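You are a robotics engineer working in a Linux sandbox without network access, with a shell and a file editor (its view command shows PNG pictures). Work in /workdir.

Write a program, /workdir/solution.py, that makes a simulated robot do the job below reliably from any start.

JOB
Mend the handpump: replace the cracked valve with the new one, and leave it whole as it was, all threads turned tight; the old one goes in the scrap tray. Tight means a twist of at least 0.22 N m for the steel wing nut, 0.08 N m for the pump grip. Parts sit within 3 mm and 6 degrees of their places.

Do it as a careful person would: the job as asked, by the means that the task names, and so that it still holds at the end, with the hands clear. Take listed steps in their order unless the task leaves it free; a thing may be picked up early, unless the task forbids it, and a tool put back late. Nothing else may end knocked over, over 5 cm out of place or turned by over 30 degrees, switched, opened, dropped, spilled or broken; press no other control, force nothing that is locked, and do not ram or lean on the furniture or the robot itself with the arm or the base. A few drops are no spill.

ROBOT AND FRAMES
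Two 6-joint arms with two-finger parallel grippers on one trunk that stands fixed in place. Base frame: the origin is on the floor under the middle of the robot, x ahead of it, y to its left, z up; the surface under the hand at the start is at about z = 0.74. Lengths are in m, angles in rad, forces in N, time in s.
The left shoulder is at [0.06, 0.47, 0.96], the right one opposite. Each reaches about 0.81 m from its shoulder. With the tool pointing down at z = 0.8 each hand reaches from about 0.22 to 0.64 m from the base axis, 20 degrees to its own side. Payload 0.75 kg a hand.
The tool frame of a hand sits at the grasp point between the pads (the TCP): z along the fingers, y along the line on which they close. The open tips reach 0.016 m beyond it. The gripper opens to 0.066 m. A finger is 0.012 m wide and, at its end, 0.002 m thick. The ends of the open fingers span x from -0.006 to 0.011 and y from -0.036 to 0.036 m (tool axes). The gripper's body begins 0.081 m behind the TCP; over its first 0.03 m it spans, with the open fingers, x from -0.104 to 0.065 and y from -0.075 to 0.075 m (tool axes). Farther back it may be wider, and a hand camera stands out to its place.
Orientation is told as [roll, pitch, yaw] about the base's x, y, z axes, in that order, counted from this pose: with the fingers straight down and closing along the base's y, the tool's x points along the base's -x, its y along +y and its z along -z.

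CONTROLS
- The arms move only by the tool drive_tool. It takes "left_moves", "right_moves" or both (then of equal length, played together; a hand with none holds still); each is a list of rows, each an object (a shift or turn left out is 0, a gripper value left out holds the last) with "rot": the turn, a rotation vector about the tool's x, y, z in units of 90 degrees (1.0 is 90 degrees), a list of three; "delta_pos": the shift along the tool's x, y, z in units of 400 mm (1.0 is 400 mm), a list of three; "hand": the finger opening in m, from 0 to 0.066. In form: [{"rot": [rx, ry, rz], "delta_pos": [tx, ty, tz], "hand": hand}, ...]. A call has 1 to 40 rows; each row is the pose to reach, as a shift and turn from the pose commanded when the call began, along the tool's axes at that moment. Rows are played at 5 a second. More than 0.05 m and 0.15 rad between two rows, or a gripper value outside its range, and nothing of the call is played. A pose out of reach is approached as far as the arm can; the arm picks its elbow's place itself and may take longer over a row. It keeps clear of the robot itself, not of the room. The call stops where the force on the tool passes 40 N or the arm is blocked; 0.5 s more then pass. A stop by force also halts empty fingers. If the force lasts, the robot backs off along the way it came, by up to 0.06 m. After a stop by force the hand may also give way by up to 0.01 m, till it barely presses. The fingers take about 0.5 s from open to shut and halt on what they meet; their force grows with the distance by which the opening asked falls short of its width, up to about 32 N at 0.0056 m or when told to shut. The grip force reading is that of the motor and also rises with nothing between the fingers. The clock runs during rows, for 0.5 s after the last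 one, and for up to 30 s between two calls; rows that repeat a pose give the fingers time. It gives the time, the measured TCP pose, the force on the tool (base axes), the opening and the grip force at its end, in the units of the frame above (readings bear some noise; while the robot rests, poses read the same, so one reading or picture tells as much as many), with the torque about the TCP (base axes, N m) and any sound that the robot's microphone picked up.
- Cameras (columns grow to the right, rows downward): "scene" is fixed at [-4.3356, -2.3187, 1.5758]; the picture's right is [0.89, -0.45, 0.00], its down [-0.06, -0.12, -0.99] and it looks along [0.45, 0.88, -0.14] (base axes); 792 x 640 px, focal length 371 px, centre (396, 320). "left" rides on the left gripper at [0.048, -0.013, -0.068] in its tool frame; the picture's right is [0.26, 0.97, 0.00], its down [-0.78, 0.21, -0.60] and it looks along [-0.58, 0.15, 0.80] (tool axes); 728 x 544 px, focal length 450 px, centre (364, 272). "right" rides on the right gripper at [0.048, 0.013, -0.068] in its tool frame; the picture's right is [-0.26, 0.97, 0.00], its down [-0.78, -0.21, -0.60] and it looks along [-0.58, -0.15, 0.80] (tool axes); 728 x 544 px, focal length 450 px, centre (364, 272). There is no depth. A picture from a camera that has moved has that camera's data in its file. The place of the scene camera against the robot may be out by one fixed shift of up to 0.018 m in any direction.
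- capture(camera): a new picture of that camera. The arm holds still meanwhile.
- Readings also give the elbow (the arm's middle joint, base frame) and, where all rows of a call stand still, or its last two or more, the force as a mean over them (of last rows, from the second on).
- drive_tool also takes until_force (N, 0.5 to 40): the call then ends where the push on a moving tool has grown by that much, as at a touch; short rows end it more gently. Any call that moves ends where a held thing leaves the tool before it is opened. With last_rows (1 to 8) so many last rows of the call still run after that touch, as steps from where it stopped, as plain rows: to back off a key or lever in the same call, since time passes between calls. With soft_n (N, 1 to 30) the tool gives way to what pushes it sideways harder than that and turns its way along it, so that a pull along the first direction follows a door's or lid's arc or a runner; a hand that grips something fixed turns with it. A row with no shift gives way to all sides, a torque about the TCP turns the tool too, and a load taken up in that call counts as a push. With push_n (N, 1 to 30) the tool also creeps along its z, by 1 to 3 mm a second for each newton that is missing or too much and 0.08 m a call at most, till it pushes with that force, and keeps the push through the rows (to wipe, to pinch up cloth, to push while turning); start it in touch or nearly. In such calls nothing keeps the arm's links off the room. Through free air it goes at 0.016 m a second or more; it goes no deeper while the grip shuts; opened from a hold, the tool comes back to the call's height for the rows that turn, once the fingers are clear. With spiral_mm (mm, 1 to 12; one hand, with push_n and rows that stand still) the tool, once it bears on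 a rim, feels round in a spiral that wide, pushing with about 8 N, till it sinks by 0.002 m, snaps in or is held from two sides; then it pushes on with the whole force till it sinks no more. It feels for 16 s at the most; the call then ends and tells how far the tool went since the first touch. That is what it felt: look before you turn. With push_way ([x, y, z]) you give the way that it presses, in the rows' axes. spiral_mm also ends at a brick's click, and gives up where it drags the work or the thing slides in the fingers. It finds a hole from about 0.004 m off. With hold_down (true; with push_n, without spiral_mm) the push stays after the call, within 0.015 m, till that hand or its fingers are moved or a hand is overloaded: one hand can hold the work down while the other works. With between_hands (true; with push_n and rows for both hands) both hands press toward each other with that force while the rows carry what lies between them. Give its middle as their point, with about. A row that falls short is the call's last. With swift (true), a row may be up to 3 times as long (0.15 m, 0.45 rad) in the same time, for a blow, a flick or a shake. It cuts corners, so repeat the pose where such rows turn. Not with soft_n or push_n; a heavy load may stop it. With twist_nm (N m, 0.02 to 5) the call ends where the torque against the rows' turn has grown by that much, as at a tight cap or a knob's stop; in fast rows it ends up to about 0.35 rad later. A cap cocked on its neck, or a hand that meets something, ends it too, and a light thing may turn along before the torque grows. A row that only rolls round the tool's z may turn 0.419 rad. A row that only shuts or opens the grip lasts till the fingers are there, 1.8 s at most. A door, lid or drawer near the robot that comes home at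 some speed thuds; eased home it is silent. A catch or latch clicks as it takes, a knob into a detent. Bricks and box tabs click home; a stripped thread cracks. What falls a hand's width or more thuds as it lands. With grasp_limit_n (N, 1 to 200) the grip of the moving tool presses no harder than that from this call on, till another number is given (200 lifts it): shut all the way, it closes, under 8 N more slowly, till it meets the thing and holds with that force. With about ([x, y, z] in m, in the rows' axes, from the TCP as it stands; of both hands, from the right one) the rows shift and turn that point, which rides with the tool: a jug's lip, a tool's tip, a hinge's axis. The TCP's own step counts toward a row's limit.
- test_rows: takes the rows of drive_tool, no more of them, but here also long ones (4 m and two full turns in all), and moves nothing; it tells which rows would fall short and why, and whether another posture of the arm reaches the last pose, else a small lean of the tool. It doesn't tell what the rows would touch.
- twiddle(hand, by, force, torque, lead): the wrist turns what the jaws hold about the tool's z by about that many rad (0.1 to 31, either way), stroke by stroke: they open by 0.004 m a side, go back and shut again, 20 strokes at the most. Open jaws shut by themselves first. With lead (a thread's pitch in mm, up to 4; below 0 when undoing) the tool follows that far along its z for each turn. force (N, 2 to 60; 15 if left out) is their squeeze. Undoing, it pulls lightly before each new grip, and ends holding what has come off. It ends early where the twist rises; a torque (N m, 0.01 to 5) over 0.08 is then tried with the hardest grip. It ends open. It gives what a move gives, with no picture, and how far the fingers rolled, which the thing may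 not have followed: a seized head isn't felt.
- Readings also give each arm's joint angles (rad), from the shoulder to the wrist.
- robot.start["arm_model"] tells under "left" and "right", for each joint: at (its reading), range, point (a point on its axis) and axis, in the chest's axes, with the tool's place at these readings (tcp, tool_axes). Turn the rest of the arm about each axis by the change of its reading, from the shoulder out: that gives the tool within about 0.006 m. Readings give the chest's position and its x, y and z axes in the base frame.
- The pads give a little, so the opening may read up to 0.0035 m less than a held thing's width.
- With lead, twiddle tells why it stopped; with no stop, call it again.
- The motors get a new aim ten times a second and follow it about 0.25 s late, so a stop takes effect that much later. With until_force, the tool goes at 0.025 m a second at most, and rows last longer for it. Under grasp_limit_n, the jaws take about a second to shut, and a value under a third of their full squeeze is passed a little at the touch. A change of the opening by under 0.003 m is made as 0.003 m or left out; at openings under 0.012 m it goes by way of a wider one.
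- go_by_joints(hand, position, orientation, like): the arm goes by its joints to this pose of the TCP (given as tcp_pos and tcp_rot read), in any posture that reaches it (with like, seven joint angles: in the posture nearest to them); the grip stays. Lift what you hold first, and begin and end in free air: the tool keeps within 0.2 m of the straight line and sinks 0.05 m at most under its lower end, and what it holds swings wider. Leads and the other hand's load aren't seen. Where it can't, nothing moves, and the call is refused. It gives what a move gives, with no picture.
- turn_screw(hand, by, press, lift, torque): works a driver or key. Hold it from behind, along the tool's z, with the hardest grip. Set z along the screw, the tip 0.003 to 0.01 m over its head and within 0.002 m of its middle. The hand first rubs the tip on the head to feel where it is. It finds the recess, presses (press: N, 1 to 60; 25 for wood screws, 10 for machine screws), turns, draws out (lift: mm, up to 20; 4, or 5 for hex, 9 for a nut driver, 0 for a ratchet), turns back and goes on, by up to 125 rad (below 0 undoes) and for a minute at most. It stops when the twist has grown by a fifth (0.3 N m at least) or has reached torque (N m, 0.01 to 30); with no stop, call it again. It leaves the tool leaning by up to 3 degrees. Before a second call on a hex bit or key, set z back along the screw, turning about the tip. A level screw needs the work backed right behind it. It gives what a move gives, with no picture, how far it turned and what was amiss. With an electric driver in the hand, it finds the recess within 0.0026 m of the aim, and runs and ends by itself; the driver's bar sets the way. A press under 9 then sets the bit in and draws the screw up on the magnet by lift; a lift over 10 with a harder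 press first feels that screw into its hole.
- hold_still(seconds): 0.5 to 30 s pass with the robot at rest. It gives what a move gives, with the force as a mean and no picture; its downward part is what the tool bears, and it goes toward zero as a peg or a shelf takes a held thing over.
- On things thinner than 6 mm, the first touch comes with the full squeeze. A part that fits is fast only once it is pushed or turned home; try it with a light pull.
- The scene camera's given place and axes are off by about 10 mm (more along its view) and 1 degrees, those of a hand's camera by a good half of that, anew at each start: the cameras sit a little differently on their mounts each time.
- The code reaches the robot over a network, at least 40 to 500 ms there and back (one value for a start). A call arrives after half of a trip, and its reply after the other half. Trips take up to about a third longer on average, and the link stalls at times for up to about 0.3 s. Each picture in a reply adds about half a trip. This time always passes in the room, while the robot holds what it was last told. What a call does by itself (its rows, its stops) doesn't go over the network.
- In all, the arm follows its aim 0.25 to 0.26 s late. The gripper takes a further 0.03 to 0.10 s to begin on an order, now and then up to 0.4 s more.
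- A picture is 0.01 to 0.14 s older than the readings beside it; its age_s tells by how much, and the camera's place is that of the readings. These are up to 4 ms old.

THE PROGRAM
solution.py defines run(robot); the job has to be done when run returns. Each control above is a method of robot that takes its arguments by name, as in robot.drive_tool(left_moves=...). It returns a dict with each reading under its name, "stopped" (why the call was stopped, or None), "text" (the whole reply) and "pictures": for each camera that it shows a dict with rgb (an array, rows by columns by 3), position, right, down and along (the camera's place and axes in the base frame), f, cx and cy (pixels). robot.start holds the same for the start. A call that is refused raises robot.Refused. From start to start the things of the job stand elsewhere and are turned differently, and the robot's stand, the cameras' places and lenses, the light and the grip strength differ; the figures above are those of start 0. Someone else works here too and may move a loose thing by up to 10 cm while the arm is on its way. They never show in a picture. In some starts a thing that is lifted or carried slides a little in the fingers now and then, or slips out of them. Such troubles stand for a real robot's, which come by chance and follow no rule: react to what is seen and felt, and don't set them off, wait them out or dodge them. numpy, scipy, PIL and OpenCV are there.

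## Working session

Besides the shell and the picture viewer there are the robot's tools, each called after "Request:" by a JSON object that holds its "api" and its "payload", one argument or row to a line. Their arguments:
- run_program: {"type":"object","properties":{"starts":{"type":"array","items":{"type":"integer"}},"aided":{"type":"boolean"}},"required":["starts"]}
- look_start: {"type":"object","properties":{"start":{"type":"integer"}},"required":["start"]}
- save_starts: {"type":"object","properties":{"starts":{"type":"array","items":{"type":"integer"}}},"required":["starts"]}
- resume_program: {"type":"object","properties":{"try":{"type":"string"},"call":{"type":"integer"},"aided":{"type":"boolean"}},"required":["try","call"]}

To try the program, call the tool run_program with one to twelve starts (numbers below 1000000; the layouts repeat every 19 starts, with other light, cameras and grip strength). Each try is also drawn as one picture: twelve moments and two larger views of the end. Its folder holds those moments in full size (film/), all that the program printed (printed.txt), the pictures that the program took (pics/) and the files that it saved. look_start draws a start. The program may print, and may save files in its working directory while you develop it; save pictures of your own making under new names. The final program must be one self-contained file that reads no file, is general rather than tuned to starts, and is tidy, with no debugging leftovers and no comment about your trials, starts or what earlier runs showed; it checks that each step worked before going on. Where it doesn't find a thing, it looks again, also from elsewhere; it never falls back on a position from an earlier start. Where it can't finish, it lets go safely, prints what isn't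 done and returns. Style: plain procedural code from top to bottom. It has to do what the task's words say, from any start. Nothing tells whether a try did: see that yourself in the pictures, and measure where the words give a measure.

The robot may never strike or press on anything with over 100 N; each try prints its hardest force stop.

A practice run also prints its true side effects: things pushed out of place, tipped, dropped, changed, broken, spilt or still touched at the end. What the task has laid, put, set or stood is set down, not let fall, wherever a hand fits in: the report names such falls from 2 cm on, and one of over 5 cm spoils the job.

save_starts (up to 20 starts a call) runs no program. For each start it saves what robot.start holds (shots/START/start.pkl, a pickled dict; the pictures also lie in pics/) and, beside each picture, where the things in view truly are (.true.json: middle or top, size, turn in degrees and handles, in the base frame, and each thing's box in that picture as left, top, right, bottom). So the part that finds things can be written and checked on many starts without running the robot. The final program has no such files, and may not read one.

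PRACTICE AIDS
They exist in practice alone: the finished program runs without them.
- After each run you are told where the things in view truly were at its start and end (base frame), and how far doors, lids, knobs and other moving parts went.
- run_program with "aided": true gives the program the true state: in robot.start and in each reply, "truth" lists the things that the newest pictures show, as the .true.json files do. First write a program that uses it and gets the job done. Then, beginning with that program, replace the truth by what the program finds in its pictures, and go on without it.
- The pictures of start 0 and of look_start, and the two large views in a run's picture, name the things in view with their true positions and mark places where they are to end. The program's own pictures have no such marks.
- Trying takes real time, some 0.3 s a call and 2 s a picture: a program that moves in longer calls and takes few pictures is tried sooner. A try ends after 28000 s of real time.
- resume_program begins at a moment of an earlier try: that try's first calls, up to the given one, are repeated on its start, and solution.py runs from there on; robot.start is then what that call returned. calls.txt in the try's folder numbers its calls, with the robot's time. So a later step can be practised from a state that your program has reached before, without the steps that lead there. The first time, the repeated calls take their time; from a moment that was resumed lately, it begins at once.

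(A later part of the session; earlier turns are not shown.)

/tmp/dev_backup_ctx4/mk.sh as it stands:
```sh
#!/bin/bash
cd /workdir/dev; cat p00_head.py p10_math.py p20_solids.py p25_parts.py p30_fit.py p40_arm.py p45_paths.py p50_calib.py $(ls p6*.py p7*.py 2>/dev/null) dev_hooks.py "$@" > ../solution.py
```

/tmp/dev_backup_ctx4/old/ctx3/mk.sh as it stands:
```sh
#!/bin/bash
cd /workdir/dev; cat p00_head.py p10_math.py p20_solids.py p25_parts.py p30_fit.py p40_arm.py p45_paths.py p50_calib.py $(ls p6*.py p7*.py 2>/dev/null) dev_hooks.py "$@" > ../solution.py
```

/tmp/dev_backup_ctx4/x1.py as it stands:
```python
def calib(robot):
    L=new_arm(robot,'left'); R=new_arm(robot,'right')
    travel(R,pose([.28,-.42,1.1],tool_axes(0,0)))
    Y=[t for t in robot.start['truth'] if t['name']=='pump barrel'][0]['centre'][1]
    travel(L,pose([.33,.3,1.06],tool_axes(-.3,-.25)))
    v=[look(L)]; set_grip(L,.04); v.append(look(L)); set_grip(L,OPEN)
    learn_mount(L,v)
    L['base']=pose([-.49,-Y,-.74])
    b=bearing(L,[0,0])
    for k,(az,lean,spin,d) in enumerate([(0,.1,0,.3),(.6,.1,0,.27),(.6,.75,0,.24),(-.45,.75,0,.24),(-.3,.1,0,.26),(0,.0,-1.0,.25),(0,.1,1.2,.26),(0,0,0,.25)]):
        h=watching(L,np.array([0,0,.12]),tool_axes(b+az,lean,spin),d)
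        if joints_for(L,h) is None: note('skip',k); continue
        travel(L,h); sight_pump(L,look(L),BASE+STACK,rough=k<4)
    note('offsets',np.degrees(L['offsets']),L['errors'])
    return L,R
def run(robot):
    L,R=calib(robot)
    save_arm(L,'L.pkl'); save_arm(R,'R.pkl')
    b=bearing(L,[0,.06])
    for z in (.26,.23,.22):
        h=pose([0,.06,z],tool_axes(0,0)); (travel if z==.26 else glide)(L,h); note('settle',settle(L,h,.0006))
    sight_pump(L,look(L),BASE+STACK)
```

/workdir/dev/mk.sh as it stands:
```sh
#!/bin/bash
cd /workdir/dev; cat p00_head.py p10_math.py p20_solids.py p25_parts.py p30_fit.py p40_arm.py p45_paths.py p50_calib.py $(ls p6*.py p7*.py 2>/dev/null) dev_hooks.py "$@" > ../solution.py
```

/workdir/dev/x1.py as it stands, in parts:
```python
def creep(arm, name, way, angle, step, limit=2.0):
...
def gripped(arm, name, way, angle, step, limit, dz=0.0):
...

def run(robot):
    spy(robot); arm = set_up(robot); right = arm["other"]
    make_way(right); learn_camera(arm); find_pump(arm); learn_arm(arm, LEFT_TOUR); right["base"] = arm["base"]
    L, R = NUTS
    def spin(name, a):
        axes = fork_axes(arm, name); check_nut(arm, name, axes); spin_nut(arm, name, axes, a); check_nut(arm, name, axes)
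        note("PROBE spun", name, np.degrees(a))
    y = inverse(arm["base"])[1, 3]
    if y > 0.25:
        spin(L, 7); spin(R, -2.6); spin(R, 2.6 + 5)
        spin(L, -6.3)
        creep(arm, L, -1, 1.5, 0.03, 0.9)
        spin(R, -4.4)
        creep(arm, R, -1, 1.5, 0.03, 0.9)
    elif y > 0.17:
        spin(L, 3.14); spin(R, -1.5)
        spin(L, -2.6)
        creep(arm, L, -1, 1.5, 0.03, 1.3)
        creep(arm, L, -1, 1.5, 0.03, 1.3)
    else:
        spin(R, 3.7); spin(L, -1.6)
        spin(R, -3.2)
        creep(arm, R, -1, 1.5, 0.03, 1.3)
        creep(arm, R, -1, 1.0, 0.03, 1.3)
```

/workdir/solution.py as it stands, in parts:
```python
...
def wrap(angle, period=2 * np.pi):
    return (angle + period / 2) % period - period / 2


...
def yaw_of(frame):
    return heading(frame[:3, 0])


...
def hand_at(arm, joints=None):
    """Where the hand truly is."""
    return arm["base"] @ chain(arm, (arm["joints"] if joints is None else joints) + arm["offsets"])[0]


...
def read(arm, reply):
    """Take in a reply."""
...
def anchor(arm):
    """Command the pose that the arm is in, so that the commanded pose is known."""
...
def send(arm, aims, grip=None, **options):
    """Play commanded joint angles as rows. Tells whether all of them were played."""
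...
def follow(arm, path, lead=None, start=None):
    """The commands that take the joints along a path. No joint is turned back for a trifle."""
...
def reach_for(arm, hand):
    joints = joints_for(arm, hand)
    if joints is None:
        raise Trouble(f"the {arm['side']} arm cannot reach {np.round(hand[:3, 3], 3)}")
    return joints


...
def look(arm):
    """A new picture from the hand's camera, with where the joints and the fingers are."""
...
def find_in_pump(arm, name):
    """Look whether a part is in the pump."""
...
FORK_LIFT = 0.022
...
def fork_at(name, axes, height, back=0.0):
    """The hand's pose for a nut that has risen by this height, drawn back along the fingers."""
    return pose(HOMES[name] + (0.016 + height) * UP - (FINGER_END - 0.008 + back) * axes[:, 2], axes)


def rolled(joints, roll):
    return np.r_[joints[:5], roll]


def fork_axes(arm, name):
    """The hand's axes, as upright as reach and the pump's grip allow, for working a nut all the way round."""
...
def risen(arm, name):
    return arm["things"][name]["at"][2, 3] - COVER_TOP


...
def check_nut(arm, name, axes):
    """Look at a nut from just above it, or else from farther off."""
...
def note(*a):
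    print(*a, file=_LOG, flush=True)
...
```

Request:
{"api": "run_program", "payload": {
  "starts": [2,3,4],
  "aided": true
}}

```text
start 2: the program ran to its end; ended at 242 s after 158 calls; force stops 0; side effects: none; picture: runs/039_start2/film.png
truly, at the start (base frame, m): new valve middle [0.299, 0.103, 0.751], turned 49.0 degrees; pump barrel middle [0.49, 0.2, 0.82], turned -90.0 degrees; spout head middle [0.467, 0.2, 0.875], turned -90.0 degrees; pump cover middle [0.49, 0.2, 0.903], turned -90.0 degrees; steel wing nut middle [0.49, 0.26, 0.913], turned -90.0 degrees; pump grip middle [0.49, 0.2, 0.948], turned -90.0 degrees; scrap top [0.505, -0.087, 0.744], turned 25.0 degrees; scrap tray middle [0.505, -0.087, 0.755], turned 25.0 degrees
truly, at the end (base frame, m): pump barrel middle [0.49, 0.2, 0.82], turned -90.0 degrees; spout head middle [0.467, 0.2, 0.875], turned -90.0 degrees; pump cover middle [0.49, 0.2, 0.903], turned -90.0 degrees; steel wing nut middle [0.49, 0.26, 0.913], turned -90.0 degrees; pump grip middle [0.49, 0.2, 0.948], turned -90.0 degrees; leaflet middle [0.814, 0.365, 0.873], turned -103.0 degrees; crusher crank middle [0.539, -0.612, 0.773], turned -2.0 degrees

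start 3: the program ran to its end; ended at 198 s after 129 calls; force stops 0; side effects: none; picture: runs/039_start3/film.png
truly, at the start (base frame, m): new valve middle [0.365, 0.164, 0.751], turned -94.0 degrees; pump barrel middle [0.49, 0.15, 0.82], turned -90.0 degrees; spout head middle [0.467, 0.15, 0.875], turned -90.0 degrees; pump cover middle [0.49, 0.15, 0.903], turned -90.0 degrees; steel wing nut middle [0.49, 0.21, 0.913], turned -90.0 degrees; pump grip middle [0.49, 0.15, 0.948], turned -90.0 degrees; scrap top [0.63, -0.15, 0.744], turned -90.0 degrees
truly, at the end (base frame, m): new valve middle [0.365, 0.164, 0.751], turned -94.0 degrees; pump barrel middle [0.49, 0.15, 0.82], turned -90.0 degrees; spout head middle [0.467, 0.15, 0.875], turned -90.0 degrees; pump cover middle [0.49, 0.15, 0.903], turned -90.0 degrees; steel wing nut middle [0.49, 0.09, 0.913], turned -90.0 degrees; pump grip middle [0.49, 0.15, 0.948], turned -90.0 degrees; scrap top [0.63, -0.15, 0.744], turned -90.0 degrees; scrap tray middle [0.63, -0.15, 0.755], turned -90.0 degrees; leaflet middle [0.794, 0.358, 0.873], turned -78.0 degrees

start 4: the program ran to its end; ended at 281 s after 162 calls; force stops 0; side effects: none; picture: runs/039_start4/film.png
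truly, at the start (base frame, m): new valve middle [0.296, 0.049, 0.751], turned 68.0 degrees; pump barrel middle [0.49, 0.3, 0.82], turned -90.0 degrees; spout head middle [0.467, 0.3, 0.875], turned -90.0 degrees; pump cover middle [0.49, 0.3, 0.903], turned -90.0 degrees; steel wing nut middle [0.49, 0.36, 0.913], turned -90.0 degrees; steel wing nut middle [0.49, 0.24, 0.913], turned -90.0 degrees; pump grip middle [0.49, 0.3, 0.948], turned -90.0 degrees
truly, at the end (base frame, m): new valve middle [0.296, 0.049, 0.751], turned 68.0 degrees; pump barrel middle [0.49, 0.3, 0.82], turned -90.0 degrees; pump plunger middle [0.49, 0.3, 0.875], turned -90.0 degrees; spout head middle [0.467, 0.3, 0.875], turned -90.0 degrees; pump cover middle [0.49, 0.3, 0.903], turned -90.0 degrees; steel wing nut middle [0.49, 0.24, 0.913], turned -134.0 degrees; pump grip middle [0.49, 0.3, 0.948], turned -90.0 degrees; scrap tray middle [0.534, 0.034, 0.755], turned 171.0 degrees
```

```bash
cd /workdir; for s in 2 3 4; do echo "=== $s"; grep "PROBE\|TRUTH steel" runs/039_start$s/log.txt | awk '/PROBE/{f=1} f' | uniq | cut -c1-1100; done
```

```text
=== 2
PROBE spun left nut 179.9087476710785
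      TRUTH steel wing nut [0.49, 0.14, 0.913] yaw -90.0 tilt 0 [0.902, 0.923]
      TRUTH steel wing nut [0.49, 0.14, 0.912] yaw -175.0 tilt 0 [0.902, 0.923]
PROBE spun right nut -85.94366926962348
      TRUTH steel wing nut [0.49, 0.26, 0.913] yaw 87.0 tilt 0 [0.903, 0.924]
      TRUTH steel wing nut [0.49, 0.26, 0.913] yaw -59.0 tilt 0 [0.902, 0.924]
PROBE spun left nut -148.96902673401405
      TRUTH steel wing nut [0.49, 0.26, 0.913] yaw -59.0 tilt 0 [0.902, 0.924]
PROBE left nut -1 -6.1:0.02 -4.6:0.05 -2.6:0.08 -1.2:0.05 0.4:0.15 1.8:0.37 3.6:0.36 5.2:0.36 7.1:0.36 9.0:0.36 10.6:0.34 12.4:0.36 14.1:0.37 15.8:0.38 17.1:0.43 19.0:0.38 20.4:0.41 22.4:0.45 23.8:0.38 26.1:0.49 27.4:0.45 29.2:0.47 30.5:0.48 32.7:0.50 34.0:0.42 35.8:0.69 38.1:0.28 39.1:0.60 40.1:1.06 43.4:0.25 44.8:0.25 46.7:0.26 48.5:0.26 50.3:0.29 51.8:0.27 53.4:0.30 55.2:0.28 56.9:0.34 58.5:0.40 60.2:0.39 62.3:0.38 63.6:0.35 65.3:0.45 67.1:0.46 68.3:0.50 70.3:0.60 71.7:0.65 73.7:0.63 74.8:0.67 76.8:0.70 78.5:0.69
      TRUTH steel wing nut [0.49, 0.26, 0.913] yaw -90.0 tilt 0 [0.902, 0.924]
PROBE left nut -1 -6.0:0.08 -4.5:0.01 -2.7:0.03 -1.4:0.15 0.5:0.15 1.6:0.42 3.2:0.62 5.3:0.26 6.5:0.49 7.6:0.89 10.6:0.26 12.3:0.24 13.9:0.24 15.8:0.29 17.6:0.26 18.7:0.29 20.8:0.28 22.3:0.25 24.3:0.27 25.7:0.37 27.6:0.36 29.3:0.27 30.6:0.40 32.7:0.42 34.0:0.42 36.2:0.43 37.2:0.58 38.9:0.63 41.0:0.59 42.3:0.73 44.0:0.75 45.4:0.69 47.5:0.66 48.9:0.72 50.8:0.80 52.4:0.79 54.3:0.71 55.5:0.83 57.6:0.81 59.2:0.79 61.0:0.85 63.0:0.85 64.5:0.77 66.1:0.82 68.0:0.72 69.9:0.76 71.6:0.76 73.4:0.77 75.1:0.74 76.8:0.66 79.4:0.35 80.8:0.40 83.2:0.21 84.7:0.05 86.4:0.07
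      TRUTH steel wing nut [0.49, 0.26, 0.913] yaw -90.0 tilt 0 [0.902, 0.924]
=== 3
PROBE spun right nut 211.99438419840462
      TRUTH steel wing nut [0.49, 0.21, 0.913] yaw -90.0 tilt 0 [0.902, 0.923]
      TRUTH steel wing nut [0.49, 0.21, 0.912] yaw -180.0 tilt 0 [0.902, 0.923]
PROBE spun left nut -91.67324722093173
      TRUTH steel wing nut [0.49, 0.09, 0.913] yaw 124.0 tilt 0 [0.903, 0.924]
      TRUTH steel wing nut [0.49, 0.09, 0.913] yaw -56.0 tilt 0 [0.902, 0.924]
PROBE spun right nut -183.34649444186346
      TRUTH steel wing nut [0.49, 0.09, 0.913] yaw -56.0 tilt 0 [0.902, 0.924]
PROBE right nut -1 -6.1:0.04 -4.6:0.04 -3.1:0.05 -1.0:0.07 0.1:0.17 1.5:0.36 3.4:0.41 5.2:0.33 6.7:0.33 8.4:0.36 10.5:0.24 11.8:0.27 13.8:0.27 15.6:0.34 17.4:0.32 19.2:0.40 20.8:0.35 22.2:0.39 23.8:0.42 25.6:0.34 27.4:0.37 29.4:0.41 31.2:0.33 32.7:0.28 34.9:0.05 36.5:0.10 38.3:0.15 40.0:0.15 41.9:0.11 43.4:0.10 45.1:0.16 47.0:0.15 48.7:0.13 50.2:0.16 51.9:0.16 53.5:0.15 55.1:0.14 56.8:0.24 58.8:0.22 60.2:0.18 62.0:0.24 63.8:0.25 65.6:0.19 67.3:0.28 69.0:0.28 70.6:0.24 72.1:0.28 74.0:0.24 76.0:0.07 77.8:0.12 79.7:0.12 80.9:0.10 82.9:0.09 84.5:0.19 86.2:0.25
      TRUTH steel wing nut [0.49, 0.09, 0.913] yaw -69.0 tilt 0 [0.902, 0.924]
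PROBE right nut -1 -6.2:0.06 -4.3:0.04 -2.6:0.04 -1.1:0.06 0.4:0.20 1.7:0.41 3.4:0.45 5.1:0.53 6.7:0.47 8.7:0.47 10.1:0.48 12.0:0.42 13.5:0.41 15.3:0.53 17.1:0.50 18.8:0.55 20.6:0.57 22.3:0.58 23.3:0.88 23.8:1.31
      TRUTH steel wing nut [0.49, 0.09, 0.913] yaw -90.0 tilt 0 [0.902, 0.924]
=== 4
PROBE spun left nut 401.07045659157626
      TRUTH steel wing nut [0.49, 0.24, 0.913] yaw -90.0 tilt 0 [0.902, 0.923]
      TRUTH steel wing nut [0.49, 0.24, 0.912] yaw 128.0 tilt 0 [0.901, 0.923]
PROBE spun right nut -148.96902673401405
      TRUTH steel wing nut [0.49, 0.24, 0.912] yaw 128.0 tilt 0 [0.901, 0.923]
      TRUTH steel wing nut [0.49, 0.24, 0.914] yaw -155.0 tilt 0 [0.903, 0.924]
PROBE spun right nut 435.4479242994256
      TRUTH steel wing nut [0.49, 0.36, 0.914] yaw -40.0 tilt 0 [0.903, 0.925]
      TRUTH steel wing nut [0.49, 0.36, 0.913] yaw -39.0 tilt 0 [0.902, 0.924]
      TRUTH steel wing nut [0.49, 0.24, 0.914] yaw -155.0 tilt 0 [0.903, 0.924]
PROBE spun left nut -360.96341093241864
      TRUTH steel wing nut [0.49, 0.36, 0.913] yaw -39.0 tilt 0 [0.902, 0.924]
      TRUTH steel wing nut [0.49, 0.24, 0.914] yaw -155.0 tilt 0 [0.903, 0.924]
PROBE left nut -1 -6.4:0.09 -4.8:0.07 -3.2:0.07 -1.5:0.09 0.5:0.07 2.2:0.10 3.7:0.10 5.4:0.11 7.2:0.09 9.2:0.04 10.9:0.06 12.1:0.08 14.1:0.09 16.0:0.08 17.7:0.08 19.1:0.10 20.8:0.10 22.4:0.07 24.4:0.06 26.1:0.08 27.9:0.09 29.9:0.07 31.2:0.09 33.0:0.07 34.9:0.07 36.6:0.08 38.4:0.08 40.1:0.11 41.8:0.10 43.6:0.14 45.2:0.09 46.8:0.07 48.3:0.12 49.9:0.17 51.5:0.26 53.3:0.68 53.9:0.92
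      TRUTH steel wing nut [0.49, 0.36, 0.913] yaw -90.0 tilt 0 [0.902, 0.923]
      TRUTH steel wing nut [0.49, 0.24, 0.914] yaw -155.0 tilt 0 [0.903, 0.924]
      TRUTH steel wing nut [0.49, 0.24, 0.913] yaw -48.0 tilt 0 [0.902, 0.924]
PROBE spun right nut -252.10142985756224
      TRUTH steel wing nut [0.49, 0.24, 0.913] yaw -48.0 tilt 0 [0.902, 0.924]
PROBE right nut -1 -6.3:0.06 -4.5:0.07 -2.7:0.09 -1.0:0.08 0.6:0.06 2.7:0.08 4.1:0.10 5.8:0.07 7.5:0.08 9.5:0.03 10.7:0.08 12.6:0.07 14.4:0.09 16.0:0.09 17.7:0.04 19.4:0.11 21.3:0.07 23.2:0.09 24.6:0.06 26.1:0.10 28.3:0.09 29.7:0.08 31.6:0.08 33.2:0.10 35.2:0.10 36.9:0.09 38.2:0.07 40.1:0.15 41.9:0.11 43.4:0.12 45.2:0.12 46.7:0.13 48.6:0.14 50.3:0.16 51.6:0.17 53.9:0.20 55.4:0.16 56.6:0.14 59.0:0.14 60.9:0.04 61.8:0.23 63.8:0.21 65.7:0.19 67.1:0.20 68.9:0.25 70.7:0.23 72.4:0.25 73.7:0.30 75.7:0.31 77.4:0.32 79.1:0.35 80.7:0.34 82.3:0.34 83.9:0.36 85.5:0.41 87.2:0.42
      TRUTH steel wing nut [0.49, 0.24, 0.913] yaw -134.0 tilt 0 [0.902, 0.923]
```

```bash
cd /workdir; cat runs/03[5-9]_start*/log.txt | grep -o "\['.*\]" | sed 's/[0-9.]\+/N/g' | sort | uniq -c | sort -rn | head -30 | cut -c1-260
```

```text
     64 ['stopped in row N (left hand): the torque grew by the amount asked; the commanded pose is now the measured one']
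     24 ['stopped in row N (left hand): the held thing left the tool; the commanded pose is now the measured one']
      3 ['stopped in row N (left hand): the force on the tool passed its limit at N N (the readings are from after the stop); the commanded pose is now the measured one']
      1 ['left hand out of reach, approached as far as the arm can: row N (row N: joint N at its end (N is at the shoulder); short by N m and N rad)']
      1 ['heard: thud', 'stopped in row N (left hand): the held thing left the tool; the commanded pose is now the measured one']
```

```bash
cd /workdir/dev; python - <<'EOF'
s=open('x1.py').read()
s=s[:s.index('    if y > 0.25:')]
s=s.replace('def run(robot)','''def twid(arm, name, by, **k):
    axes = fork_axes(arm, name); check_nut(arm, name, axes)
    thing = arm["things"][name]
    low, high = (reach_for(arm, fork_at(name, axes, risen(arm, name), back)) for back in (0.002, FORK_LIFT))
    start = low[5] + wrap(yaw_of(thing["at"]) - yaw_of(hand_at(arm, low)), np.pi)
    start = wrap(start, np.pi)
    now = arm["joints"][5]
    back = [rolled(high, roll) for roll in np.linspace(now, start, 2 + int(abs(now - start) / 0.41))]
    down = [rolled(high + share * (low - high), start) for share in (0.0, 0.45, 0.8, 1.0)]
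    send(arm, follow(arm, back + down), 0.051)
    r = arm["robot"].twiddle(hand="left", by=by, **k)
    note("PROBE twiddle", name, by, k, r["stopped"], [l for l in r["text"].split("\\n") if not l.startswith(("right_", "chest"))])
    read(arm, r); arm["grip"] = 0.051; anchor(arm); arm["pressing"] = 0
    send(arm, follow(arm, [rolled(high, arm["joints"][5])] * 2))
    look(arm)
    find_in_pump(arm, name)
    check_nut(arm, name, axes)

def run(robot)''')
s+='''    if y > 0.25:
        spin(L, 5); spin(R, 5)
        twid(arm, L, 14, force=20, torque=0.4, lead=1.25)
        creep(arm, L, -1, 0.3, 0.03, 0.9)
        twid(arm, R, 14, force=20, torque=0.4, lead=1.25)
        creep(arm, R, -1, 0.3, 0.03, 0.9)
    elif y > 0.17:
        spin(L, 0.8); spin(R, 3)
        gripped(arm, L, -1, 0.05, 0.005, 0.6, -0.016)
        creep(arm, L, -1, 1.3, 0.03, 0.9)
    else:
        spin(L, 7); spin(R, -1.0); spin(R, 9)
        spin(L, -6.3)
        creep(arm, L, -1, 1.5, 0.03, 0.9)
        creep(arm, L, -1, 1.5, 0.03, 0.9)
'''
open('x1.py','w').write(s)
EOF
bash mk.sh x1.py; cd ..; python -c "import ast;ast.parse(open('solution.py').read())"
```

```text
(no output)
```

Request:
{"api": "run_program", "payload": {
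  "starts": [2,3,4],
  "aided": true
}}

```text
start 2: the program ran to its end; ended at 186 s after 109 calls; force stops 0; side effects: none; picture: runs/040_start2/film.png
truly, at the start (base frame, m): new valve middle [0.299, 0.103, 0.751], turned 49.0 degrees; pump barrel middle [0.49, 0.2, 0.82], turned -90.0 degrees; spout head middle [0.467, 0.2, 0.875], turned -90.0 degrees; pump cover middle [0.49, 0.2, 0.903], turned -90.0 degrees; steel wing nut middle [0.49, 0.26, 0.913], turned -90.0 degrees; pump grip middle [0.49, 0.2, 0.948], turned -90.0 degrees; scrap top [0.505, -0.087, 0.744], turned 25.0 degrees; scrap tray middle [0.505, -0.087, 0.755], turned 25.0 degrees
truly, at the end (base frame, m): pump barrel middle [0.49, 0.2, 0.82], turned -90.0 degrees; pump plunger middle [0.49, 0.2, 0.875], turned -90.0 degrees; spout head middle [0.467, 0.2, 0.876], turned -89.0 degrees; pump cover middle [0.49, 0.2, 0.904], turned -89.0 degrees; steel wing nut middle [0.49, 0.26, 0.913], turned -126.0 degrees; pump grip middle [0.49, 0.2, 0.948], turned -90.0 degrees; leaflet middle [0.814, 0.365, 0.873], turned -103.0 degrees; crusher crank middle [0.539, -0.612, 0.773], turned -2.0 degrees

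start 3: the program ran to its end; ended at 272 s after 171 calls; force stops 0; side effects: none; picture: runs/040_start3/film.png
truly, at the start (base frame, m): new valve middle [0.365, 0.164, 0.751], turned -94.0 degrees; pump barrel middle [0.49, 0.15, 0.82], turned -90.0 degrees; spout head middle [0.467, 0.15, 0.875], turned -90.0 degrees; pump cover middle [0.49, 0.15, 0.903], turned -90.0 degrees; steel wing nut middle [0.49, 0.21, 0.913], turned -90.0 degrees; pump grip middle [0.49, 0.15, 0.948], turned -90.0 degrees; scrap top [0.63, -0.15, 0.744], turned -90.0 degrees
truly, at the end (base frame, m): new valve middle [0.365, 0.164, 0.751], turned -94.0 degrees; pump barrel middle [0.49, 0.15, 0.82], turned -90.0 degrees; pump plunger middle [0.49, 0.15, 0.875], turned -90.0 degrees; spout head middle [0.467, 0.15, 0.876], turned -89.0 degrees; pump cover middle [0.49, 0.151, 0.904], turned -89.0 degrees; steel wing nut middle [0.49, 0.21, 0.912], turned 140.0 degrees; steel wing nut middle [0.49, 0.09, 0.914], turned 1.0 degrees; pump grip middle [0.49, 0.15, 0.948], turned -90.0 degrees; scrap top [0.63, -0.15, 0.744], turned -90.0 degrees; leaflet middle [0.794, 0.358, 0.873], turned -78.0 degrees; scrap tray middle [0.63, -0.15, 0.755], turned -90.0 degrees

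start 4: the program ran to its end; ended at 305 s after 98 calls; force stops 0; side effects: none; picture: runs/040_start4/film.png
truly, at the start (base frame, m): new valve middle [0.296, 0.049, 0.751], turned 68.0 degrees; pump barrel middle [0.49, 0.3, 0.82], turned -90.0 degrees; spout head middle [0.467, 0.3, 0.875], turned -90.0 degrees; pump cover middle [0.49, 0.3, 0.903], turned -90.0 degrees; steel wing nut middle [0.49, 0.36, 0.913], turned -90.0 degrees; steel wing nut middle [0.49, 0.24, 0.913], turned -90.0 degrees; pump grip middle [0.49, 0.3, 0.948], turned -90.0 degrees
truly, at the end (base frame, m): new valve middle [0.296, 0.049, 0.751], turned 68.0 degrees; pump barrel middle [0.49, 0.3, 0.82], turned -90.0 degrees; spout head middle [0.467, 0.3, 0.875], turned -90.0 degrees; pump cover middle [0.49, 0.301, 0.903], turned -90.0 degrees; steel wing nut middle [0.49, 0.24, 0.913], turned -56.0 degrees; pump grip middle [0.49, 0.3, 0.948], turned -89.0 degrees; scrap top [0.534, 0.034, 0.744], turned 171.0 degrees; scrap tray middle [0.534, 0.034, 0.755], turned 171.0 degrees
```

```bash
cd /workdir; for s in 2 3 4; do echo "=== $s"; grep "PROBE\|TRUTH steel" runs/040_start$s/log.txt | awk '/PROBE/{f=1} f' | uniq | cut -c1-1300; done
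```

```text
=== 2
PROBE spun left nut 45.836623610465864
      TRUTH steel wing nut [0.49, 0.14, 0.913] yaw -90.0 tilt 0 [0.902, 0.923]
      TRUTH steel wing nut [0.49, 0.14, 0.913] yaw 75.0 tilt 0 [0.903, 0.924]
PROBE spun right nut 171.88733853924697
      TRUTH steel wing nut [0.49, 0.26, 0.913] yaw -43.0 tilt 0 [0.902, 0.924]
PROBE gripped left nut -1 -0.016 gap 0.0165 F [-6.1  2.  15. ] -0.0:0.05 0.5:0.02 0.5:0.03 0.6:0.11 1.0:0.07 1.4:0.11 1.5:0.03 1.9:0.08 2.3:0.08 2.5:0.13 2.5:0.09 3.0:0.08 [-5.1  1.9 15.1]
      TRUTH steel wing nut [0.49, 0.26, 0.913] yaw -44.0 tilt 0 [0.902, 0.924]
PROBE left nut -1 -6.1:0.06 -4.3:0.03 -2.7:0.04 -0.6:0.05 0.7:0.07 2.5:0.10 4.3:0.06 5.9:0.10 7.7:0.11 9.3:0.06 11.0:0.11 12.7:0.08 14.4:0.08 16.3:0.09 18.0:0.09 19.6:0.09 21.4:0.08 23.0:0.10 24.7:0.08 26.5:0.08 28.4:0.09 30.0:0.07 31.5:0.11 33.2:0.08 35.0:0.09 37.2:0.06 38.6:0.07 40.2:0.08 42.1:0.10 43.6:0.14 45.4:0.10 46.9:0.12 48.8:0.11 50.5:0.08 52.2:0.09 54.1:0.11 55.4:0.11 57.5:0.06 59.2:0.10 61.1:0.11 62.9:0.08 64.3:0.11 65.8:0.07 67.5:0.10 69.6:0.09 71.2:0.08 73.0:0.08 74.8:0.08
      TRUTH steel wing nut [0.49, 0.26, 0.913] yaw -126.0 tilt 0 [0.902, 0.923]
=== 3
PROBE spun left nut 401.07045659157626
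      TRUTH steel wing nut [0.49, 0.09, 0.913] yaw -90.0 tilt 0 [0.902, 0.923]
      TRUTH steel wing nut [0.49, 0.09, 0.912] yaw -156.0 tilt 0 [0.902, 0.923]
PROBE spun right nut -57.29577951308232
      TRUTH steel wing nut [0.49, 0.09, 0.912] yaw -156.0 tilt 0 [0.902, 0.923]
      TRUTH steel wing nut [0.49, 0.09, 0.914] yaw 1.0 tilt 0 [0.904, 0.925]
PROBE spun right nut 515.662015617741
      TRUTH steel wing nut [0.49, 0.21, 0.914] yaw -43.0 tilt 0 [0.903, 0.925]
      TRUTH steel wing nut [0.49, 0.21, 0.913] yaw -45.0 tilt 0 [0.902, 0.924]
      TRUTH steel wing nut [0.49, 0.09, 0.914] yaw 1.0 tilt 0 [0.904, 0.925]
PROBE spun left nut -360.96341093241864
      TRUTH steel wing nut [0.49, 0.21, 0.913] yaw -45.0 tilt 0 [0.902, 0.924]
      TRUTH steel wing nut [0.49, 0.09, 0.914] yaw 1.0 tilt 0 [0.904, 0.925]
PROBE left nut -1 -6.2:0.07 -4.4:0.07 -2.8:0.07 -1.5:0.09 0.5:0.07 2.3:0.07 4.0:0.06 5.4:0.07 7.7:0.08 9.1:0.09 10.8:0.12 12.5:0.09 14.2:0.07 16.0:0.06 17.8:0.06 19.4:0.05 21.2:0.07 22.8:0.13 24.7:0.07 26.3:0.02 28.2:0.08 29.9:0.07 31.7:0.10 33.5:0.09 35.1:0.05 36.7:0.07 38.5:0.10 40.1:0.04 41.6:0.09 43.7:0.07 45.2:0.05 47.4:0.11 49.0:0.09 50.5:0.12 52.0:0.08 54.0:0.08 55.7:0.07 57.3:0.09 59.4:0.06 60.9:0.08 62.4:0.07 64.4:0.11 65.9:0.07 67.9:0.09 69.4:0.06 71.1:0.08 72.7:0.06 74.7:0.06 76.2:0.09 78.2:0.04 79.6:0.10 81.7:0.08 83.0:0.09 85.0:0.08 86.5:0.10
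      TRUTH steel wing nut [0.49, 0.21, 0.913] yaw -133.0 tilt 0 [0.902, 0.923]
PROBE left nut -1 -6.4:0.11 -4.6:0.08 -2.5:0.07 -0.9:0.04 0.5:0.03 2.4:0.07 4.2:0.06 5.9:0.08 7.7:0.04 9.2:0.07 11.1:0.10 12.6:0.10 14.6:0.06 15.9:0.07 18.1:0.10 19.4:0.06 21.5:0.08 22.9:0.07 24.9:0.08 26.3:0.08 28.0:0.07 29.7:0.11 31.6:0.09 33.3:0.06 34.7:0.05 36.9:0.07 38.5:0.13 40.0:0.11 41.9:0.07 43.7:0.08 45.4:0.08 47.2:0.05 48.8:0.06 50.6:0.05 52.3:0.06 53.7:0.11 55.9:0.08 57.4:0.06 59.1:0.07 60.7:0.11 62.5:0.11 64.1:0.12 66.0:0.08 67.6:0.09 69.8:0.10 71.4:0.09 73.0:0.08 74.5:0.04 76.4:0.10 78.0:0.08 80.0:0.13 81.5:0.08 82.9:0.10 84.8:0.12 86.5:0.15
      TRUTH steel wing nut [0.49, 0.21, 0.912] yaw 140.0 tilt 0 [0.901, 0.923]
      TRUTH steel wing nut [0.49, 0.09, 0.914] yaw 1.0 tilt 0 [0.904, 0.925]
=== 4
PROBE spun left nut 286.4788975654116
      TRUTH steel wing nut [0.49, 0.24, 0.913] yaw -90.0 tilt 0 [0.902, 0.923]
      TRUTH steel wing nut [0.49, 0.24, 0.914] yaw -162.0 tilt 0 [0.903, 0.924]
PROBE spun right nut 286.4788975654116
      TRUTH steel wing nut [0.49, 0.36, 0.914] yaw -159.0 tilt 0 [0.903, 0.924]
PROBE twiddle left nut 14 {'force': 20, 'torque': 0.4, 'lead': 1.25} the grip shut on nothing ['time_s: 150.3', 'left_tcp_pos: [0.4938, 0.3519, 0.9411]', 'left_tcp_rot: [-0.079, 0.026, 0.299]', 'left_ft_force: [0.6, -0.4, 0.6]', 'left_mean force: [0.61, -0.14, 0.94]', 'left_wrist_torque: [0.0, 0.06, 0.02]', 'left_finger_gap: 0.0', 'left_finger_force: 3.6', 'left_joint angles: [0.23, 0.346, 0.0, 1.503, 0.086, 1.279, 0.504]', 'left_elbow: [0.2131, 0.434, 1.222]', 'fingers rolled: 1.571', 'strokes: 2', 'stopped: the grip shut on nothing']
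      TRUTH steel wing nut [0.49, 0.36, 0.913] yaw 113.0 tilt 0 [0.903, 0.924]
PROBE left nut -1 -6.2:0.07 -4.4:0.06 -2.7:0.11 -1.0:0.09 0.7:0.05 2.3:0.12 4.2:0.06 5.7:0.12 7.5:0.08 9.4:0.05 11.0:0.06 12.6:0.06 14.3:0.06 16.1:0.10 17.9:0.10
      TRUTH steel wing nut [0.49, 0.36, 0.913] yaw 86.0 tilt 0 [0.903, 0.924]
      TRUTH steel wing nut [0.49, 0.24, 0.914] yaw -162.0 tilt 0 [0.903, 0.924]
PROBE twiddle right nut 14 {'force': 20, 'torque': 0.4, 'lead': 1.25} the grip shut on nothing ['time_s: 264.0', 'left_tcp_pos: [0.491, 0.2355, 0.9195]', 'left_tcp_rot: [0.063, 0.016, 2.78]', 'left_ft_force: [2.6, -2.6, 2.6]', 'left_mean force: [2.89, -2.3, 2.12]', 'left_wrist_torque: [-0.09, 0.02, 0.1]', 'left_finger_gap: 0.0208', 'left_finger_force: 18.0', 'left_joint angles: [0.473, 0.499, 0.0, 1.328, 0.063, 1.292, -3.047]', 'left_elbow: [0.2341, 0.381, 1.1952]', 'fingers rolled: 4.887', 'strokes: 3', 'stopped: the grip shut on nothing']
      TRUTH steel wing nut [0.49, 0.24, 0.913] yaw -38.0 tilt 0 [0.902, 0.924]
      TRUTH steel wing nut [0.49, 0.36, 0.913] yaw 86.0 tilt 0 [0.903, 0.924]
      TRUTH steel wing nut [0.49, 0.24, 0.913] yaw -38.0 tilt 0 [0.902, 0.924]
PROBE right nut -1 -6.4:0.05 -4.5:0.04 -3.2:0.08 -1.1:0.06 0.5:0.09 2.1:0.06 4.1:0.10 5.7:0.10 7.1:0.07 9.1:0.09 10.6:0.11 12.5:0.08 13.8:0.12 16.3:0.10 17.4:0.08
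      TRUTH steel wing nut [0.49, 0.24, 0.913] yaw -56.0 tilt 0 [0.902, 0.924]
```

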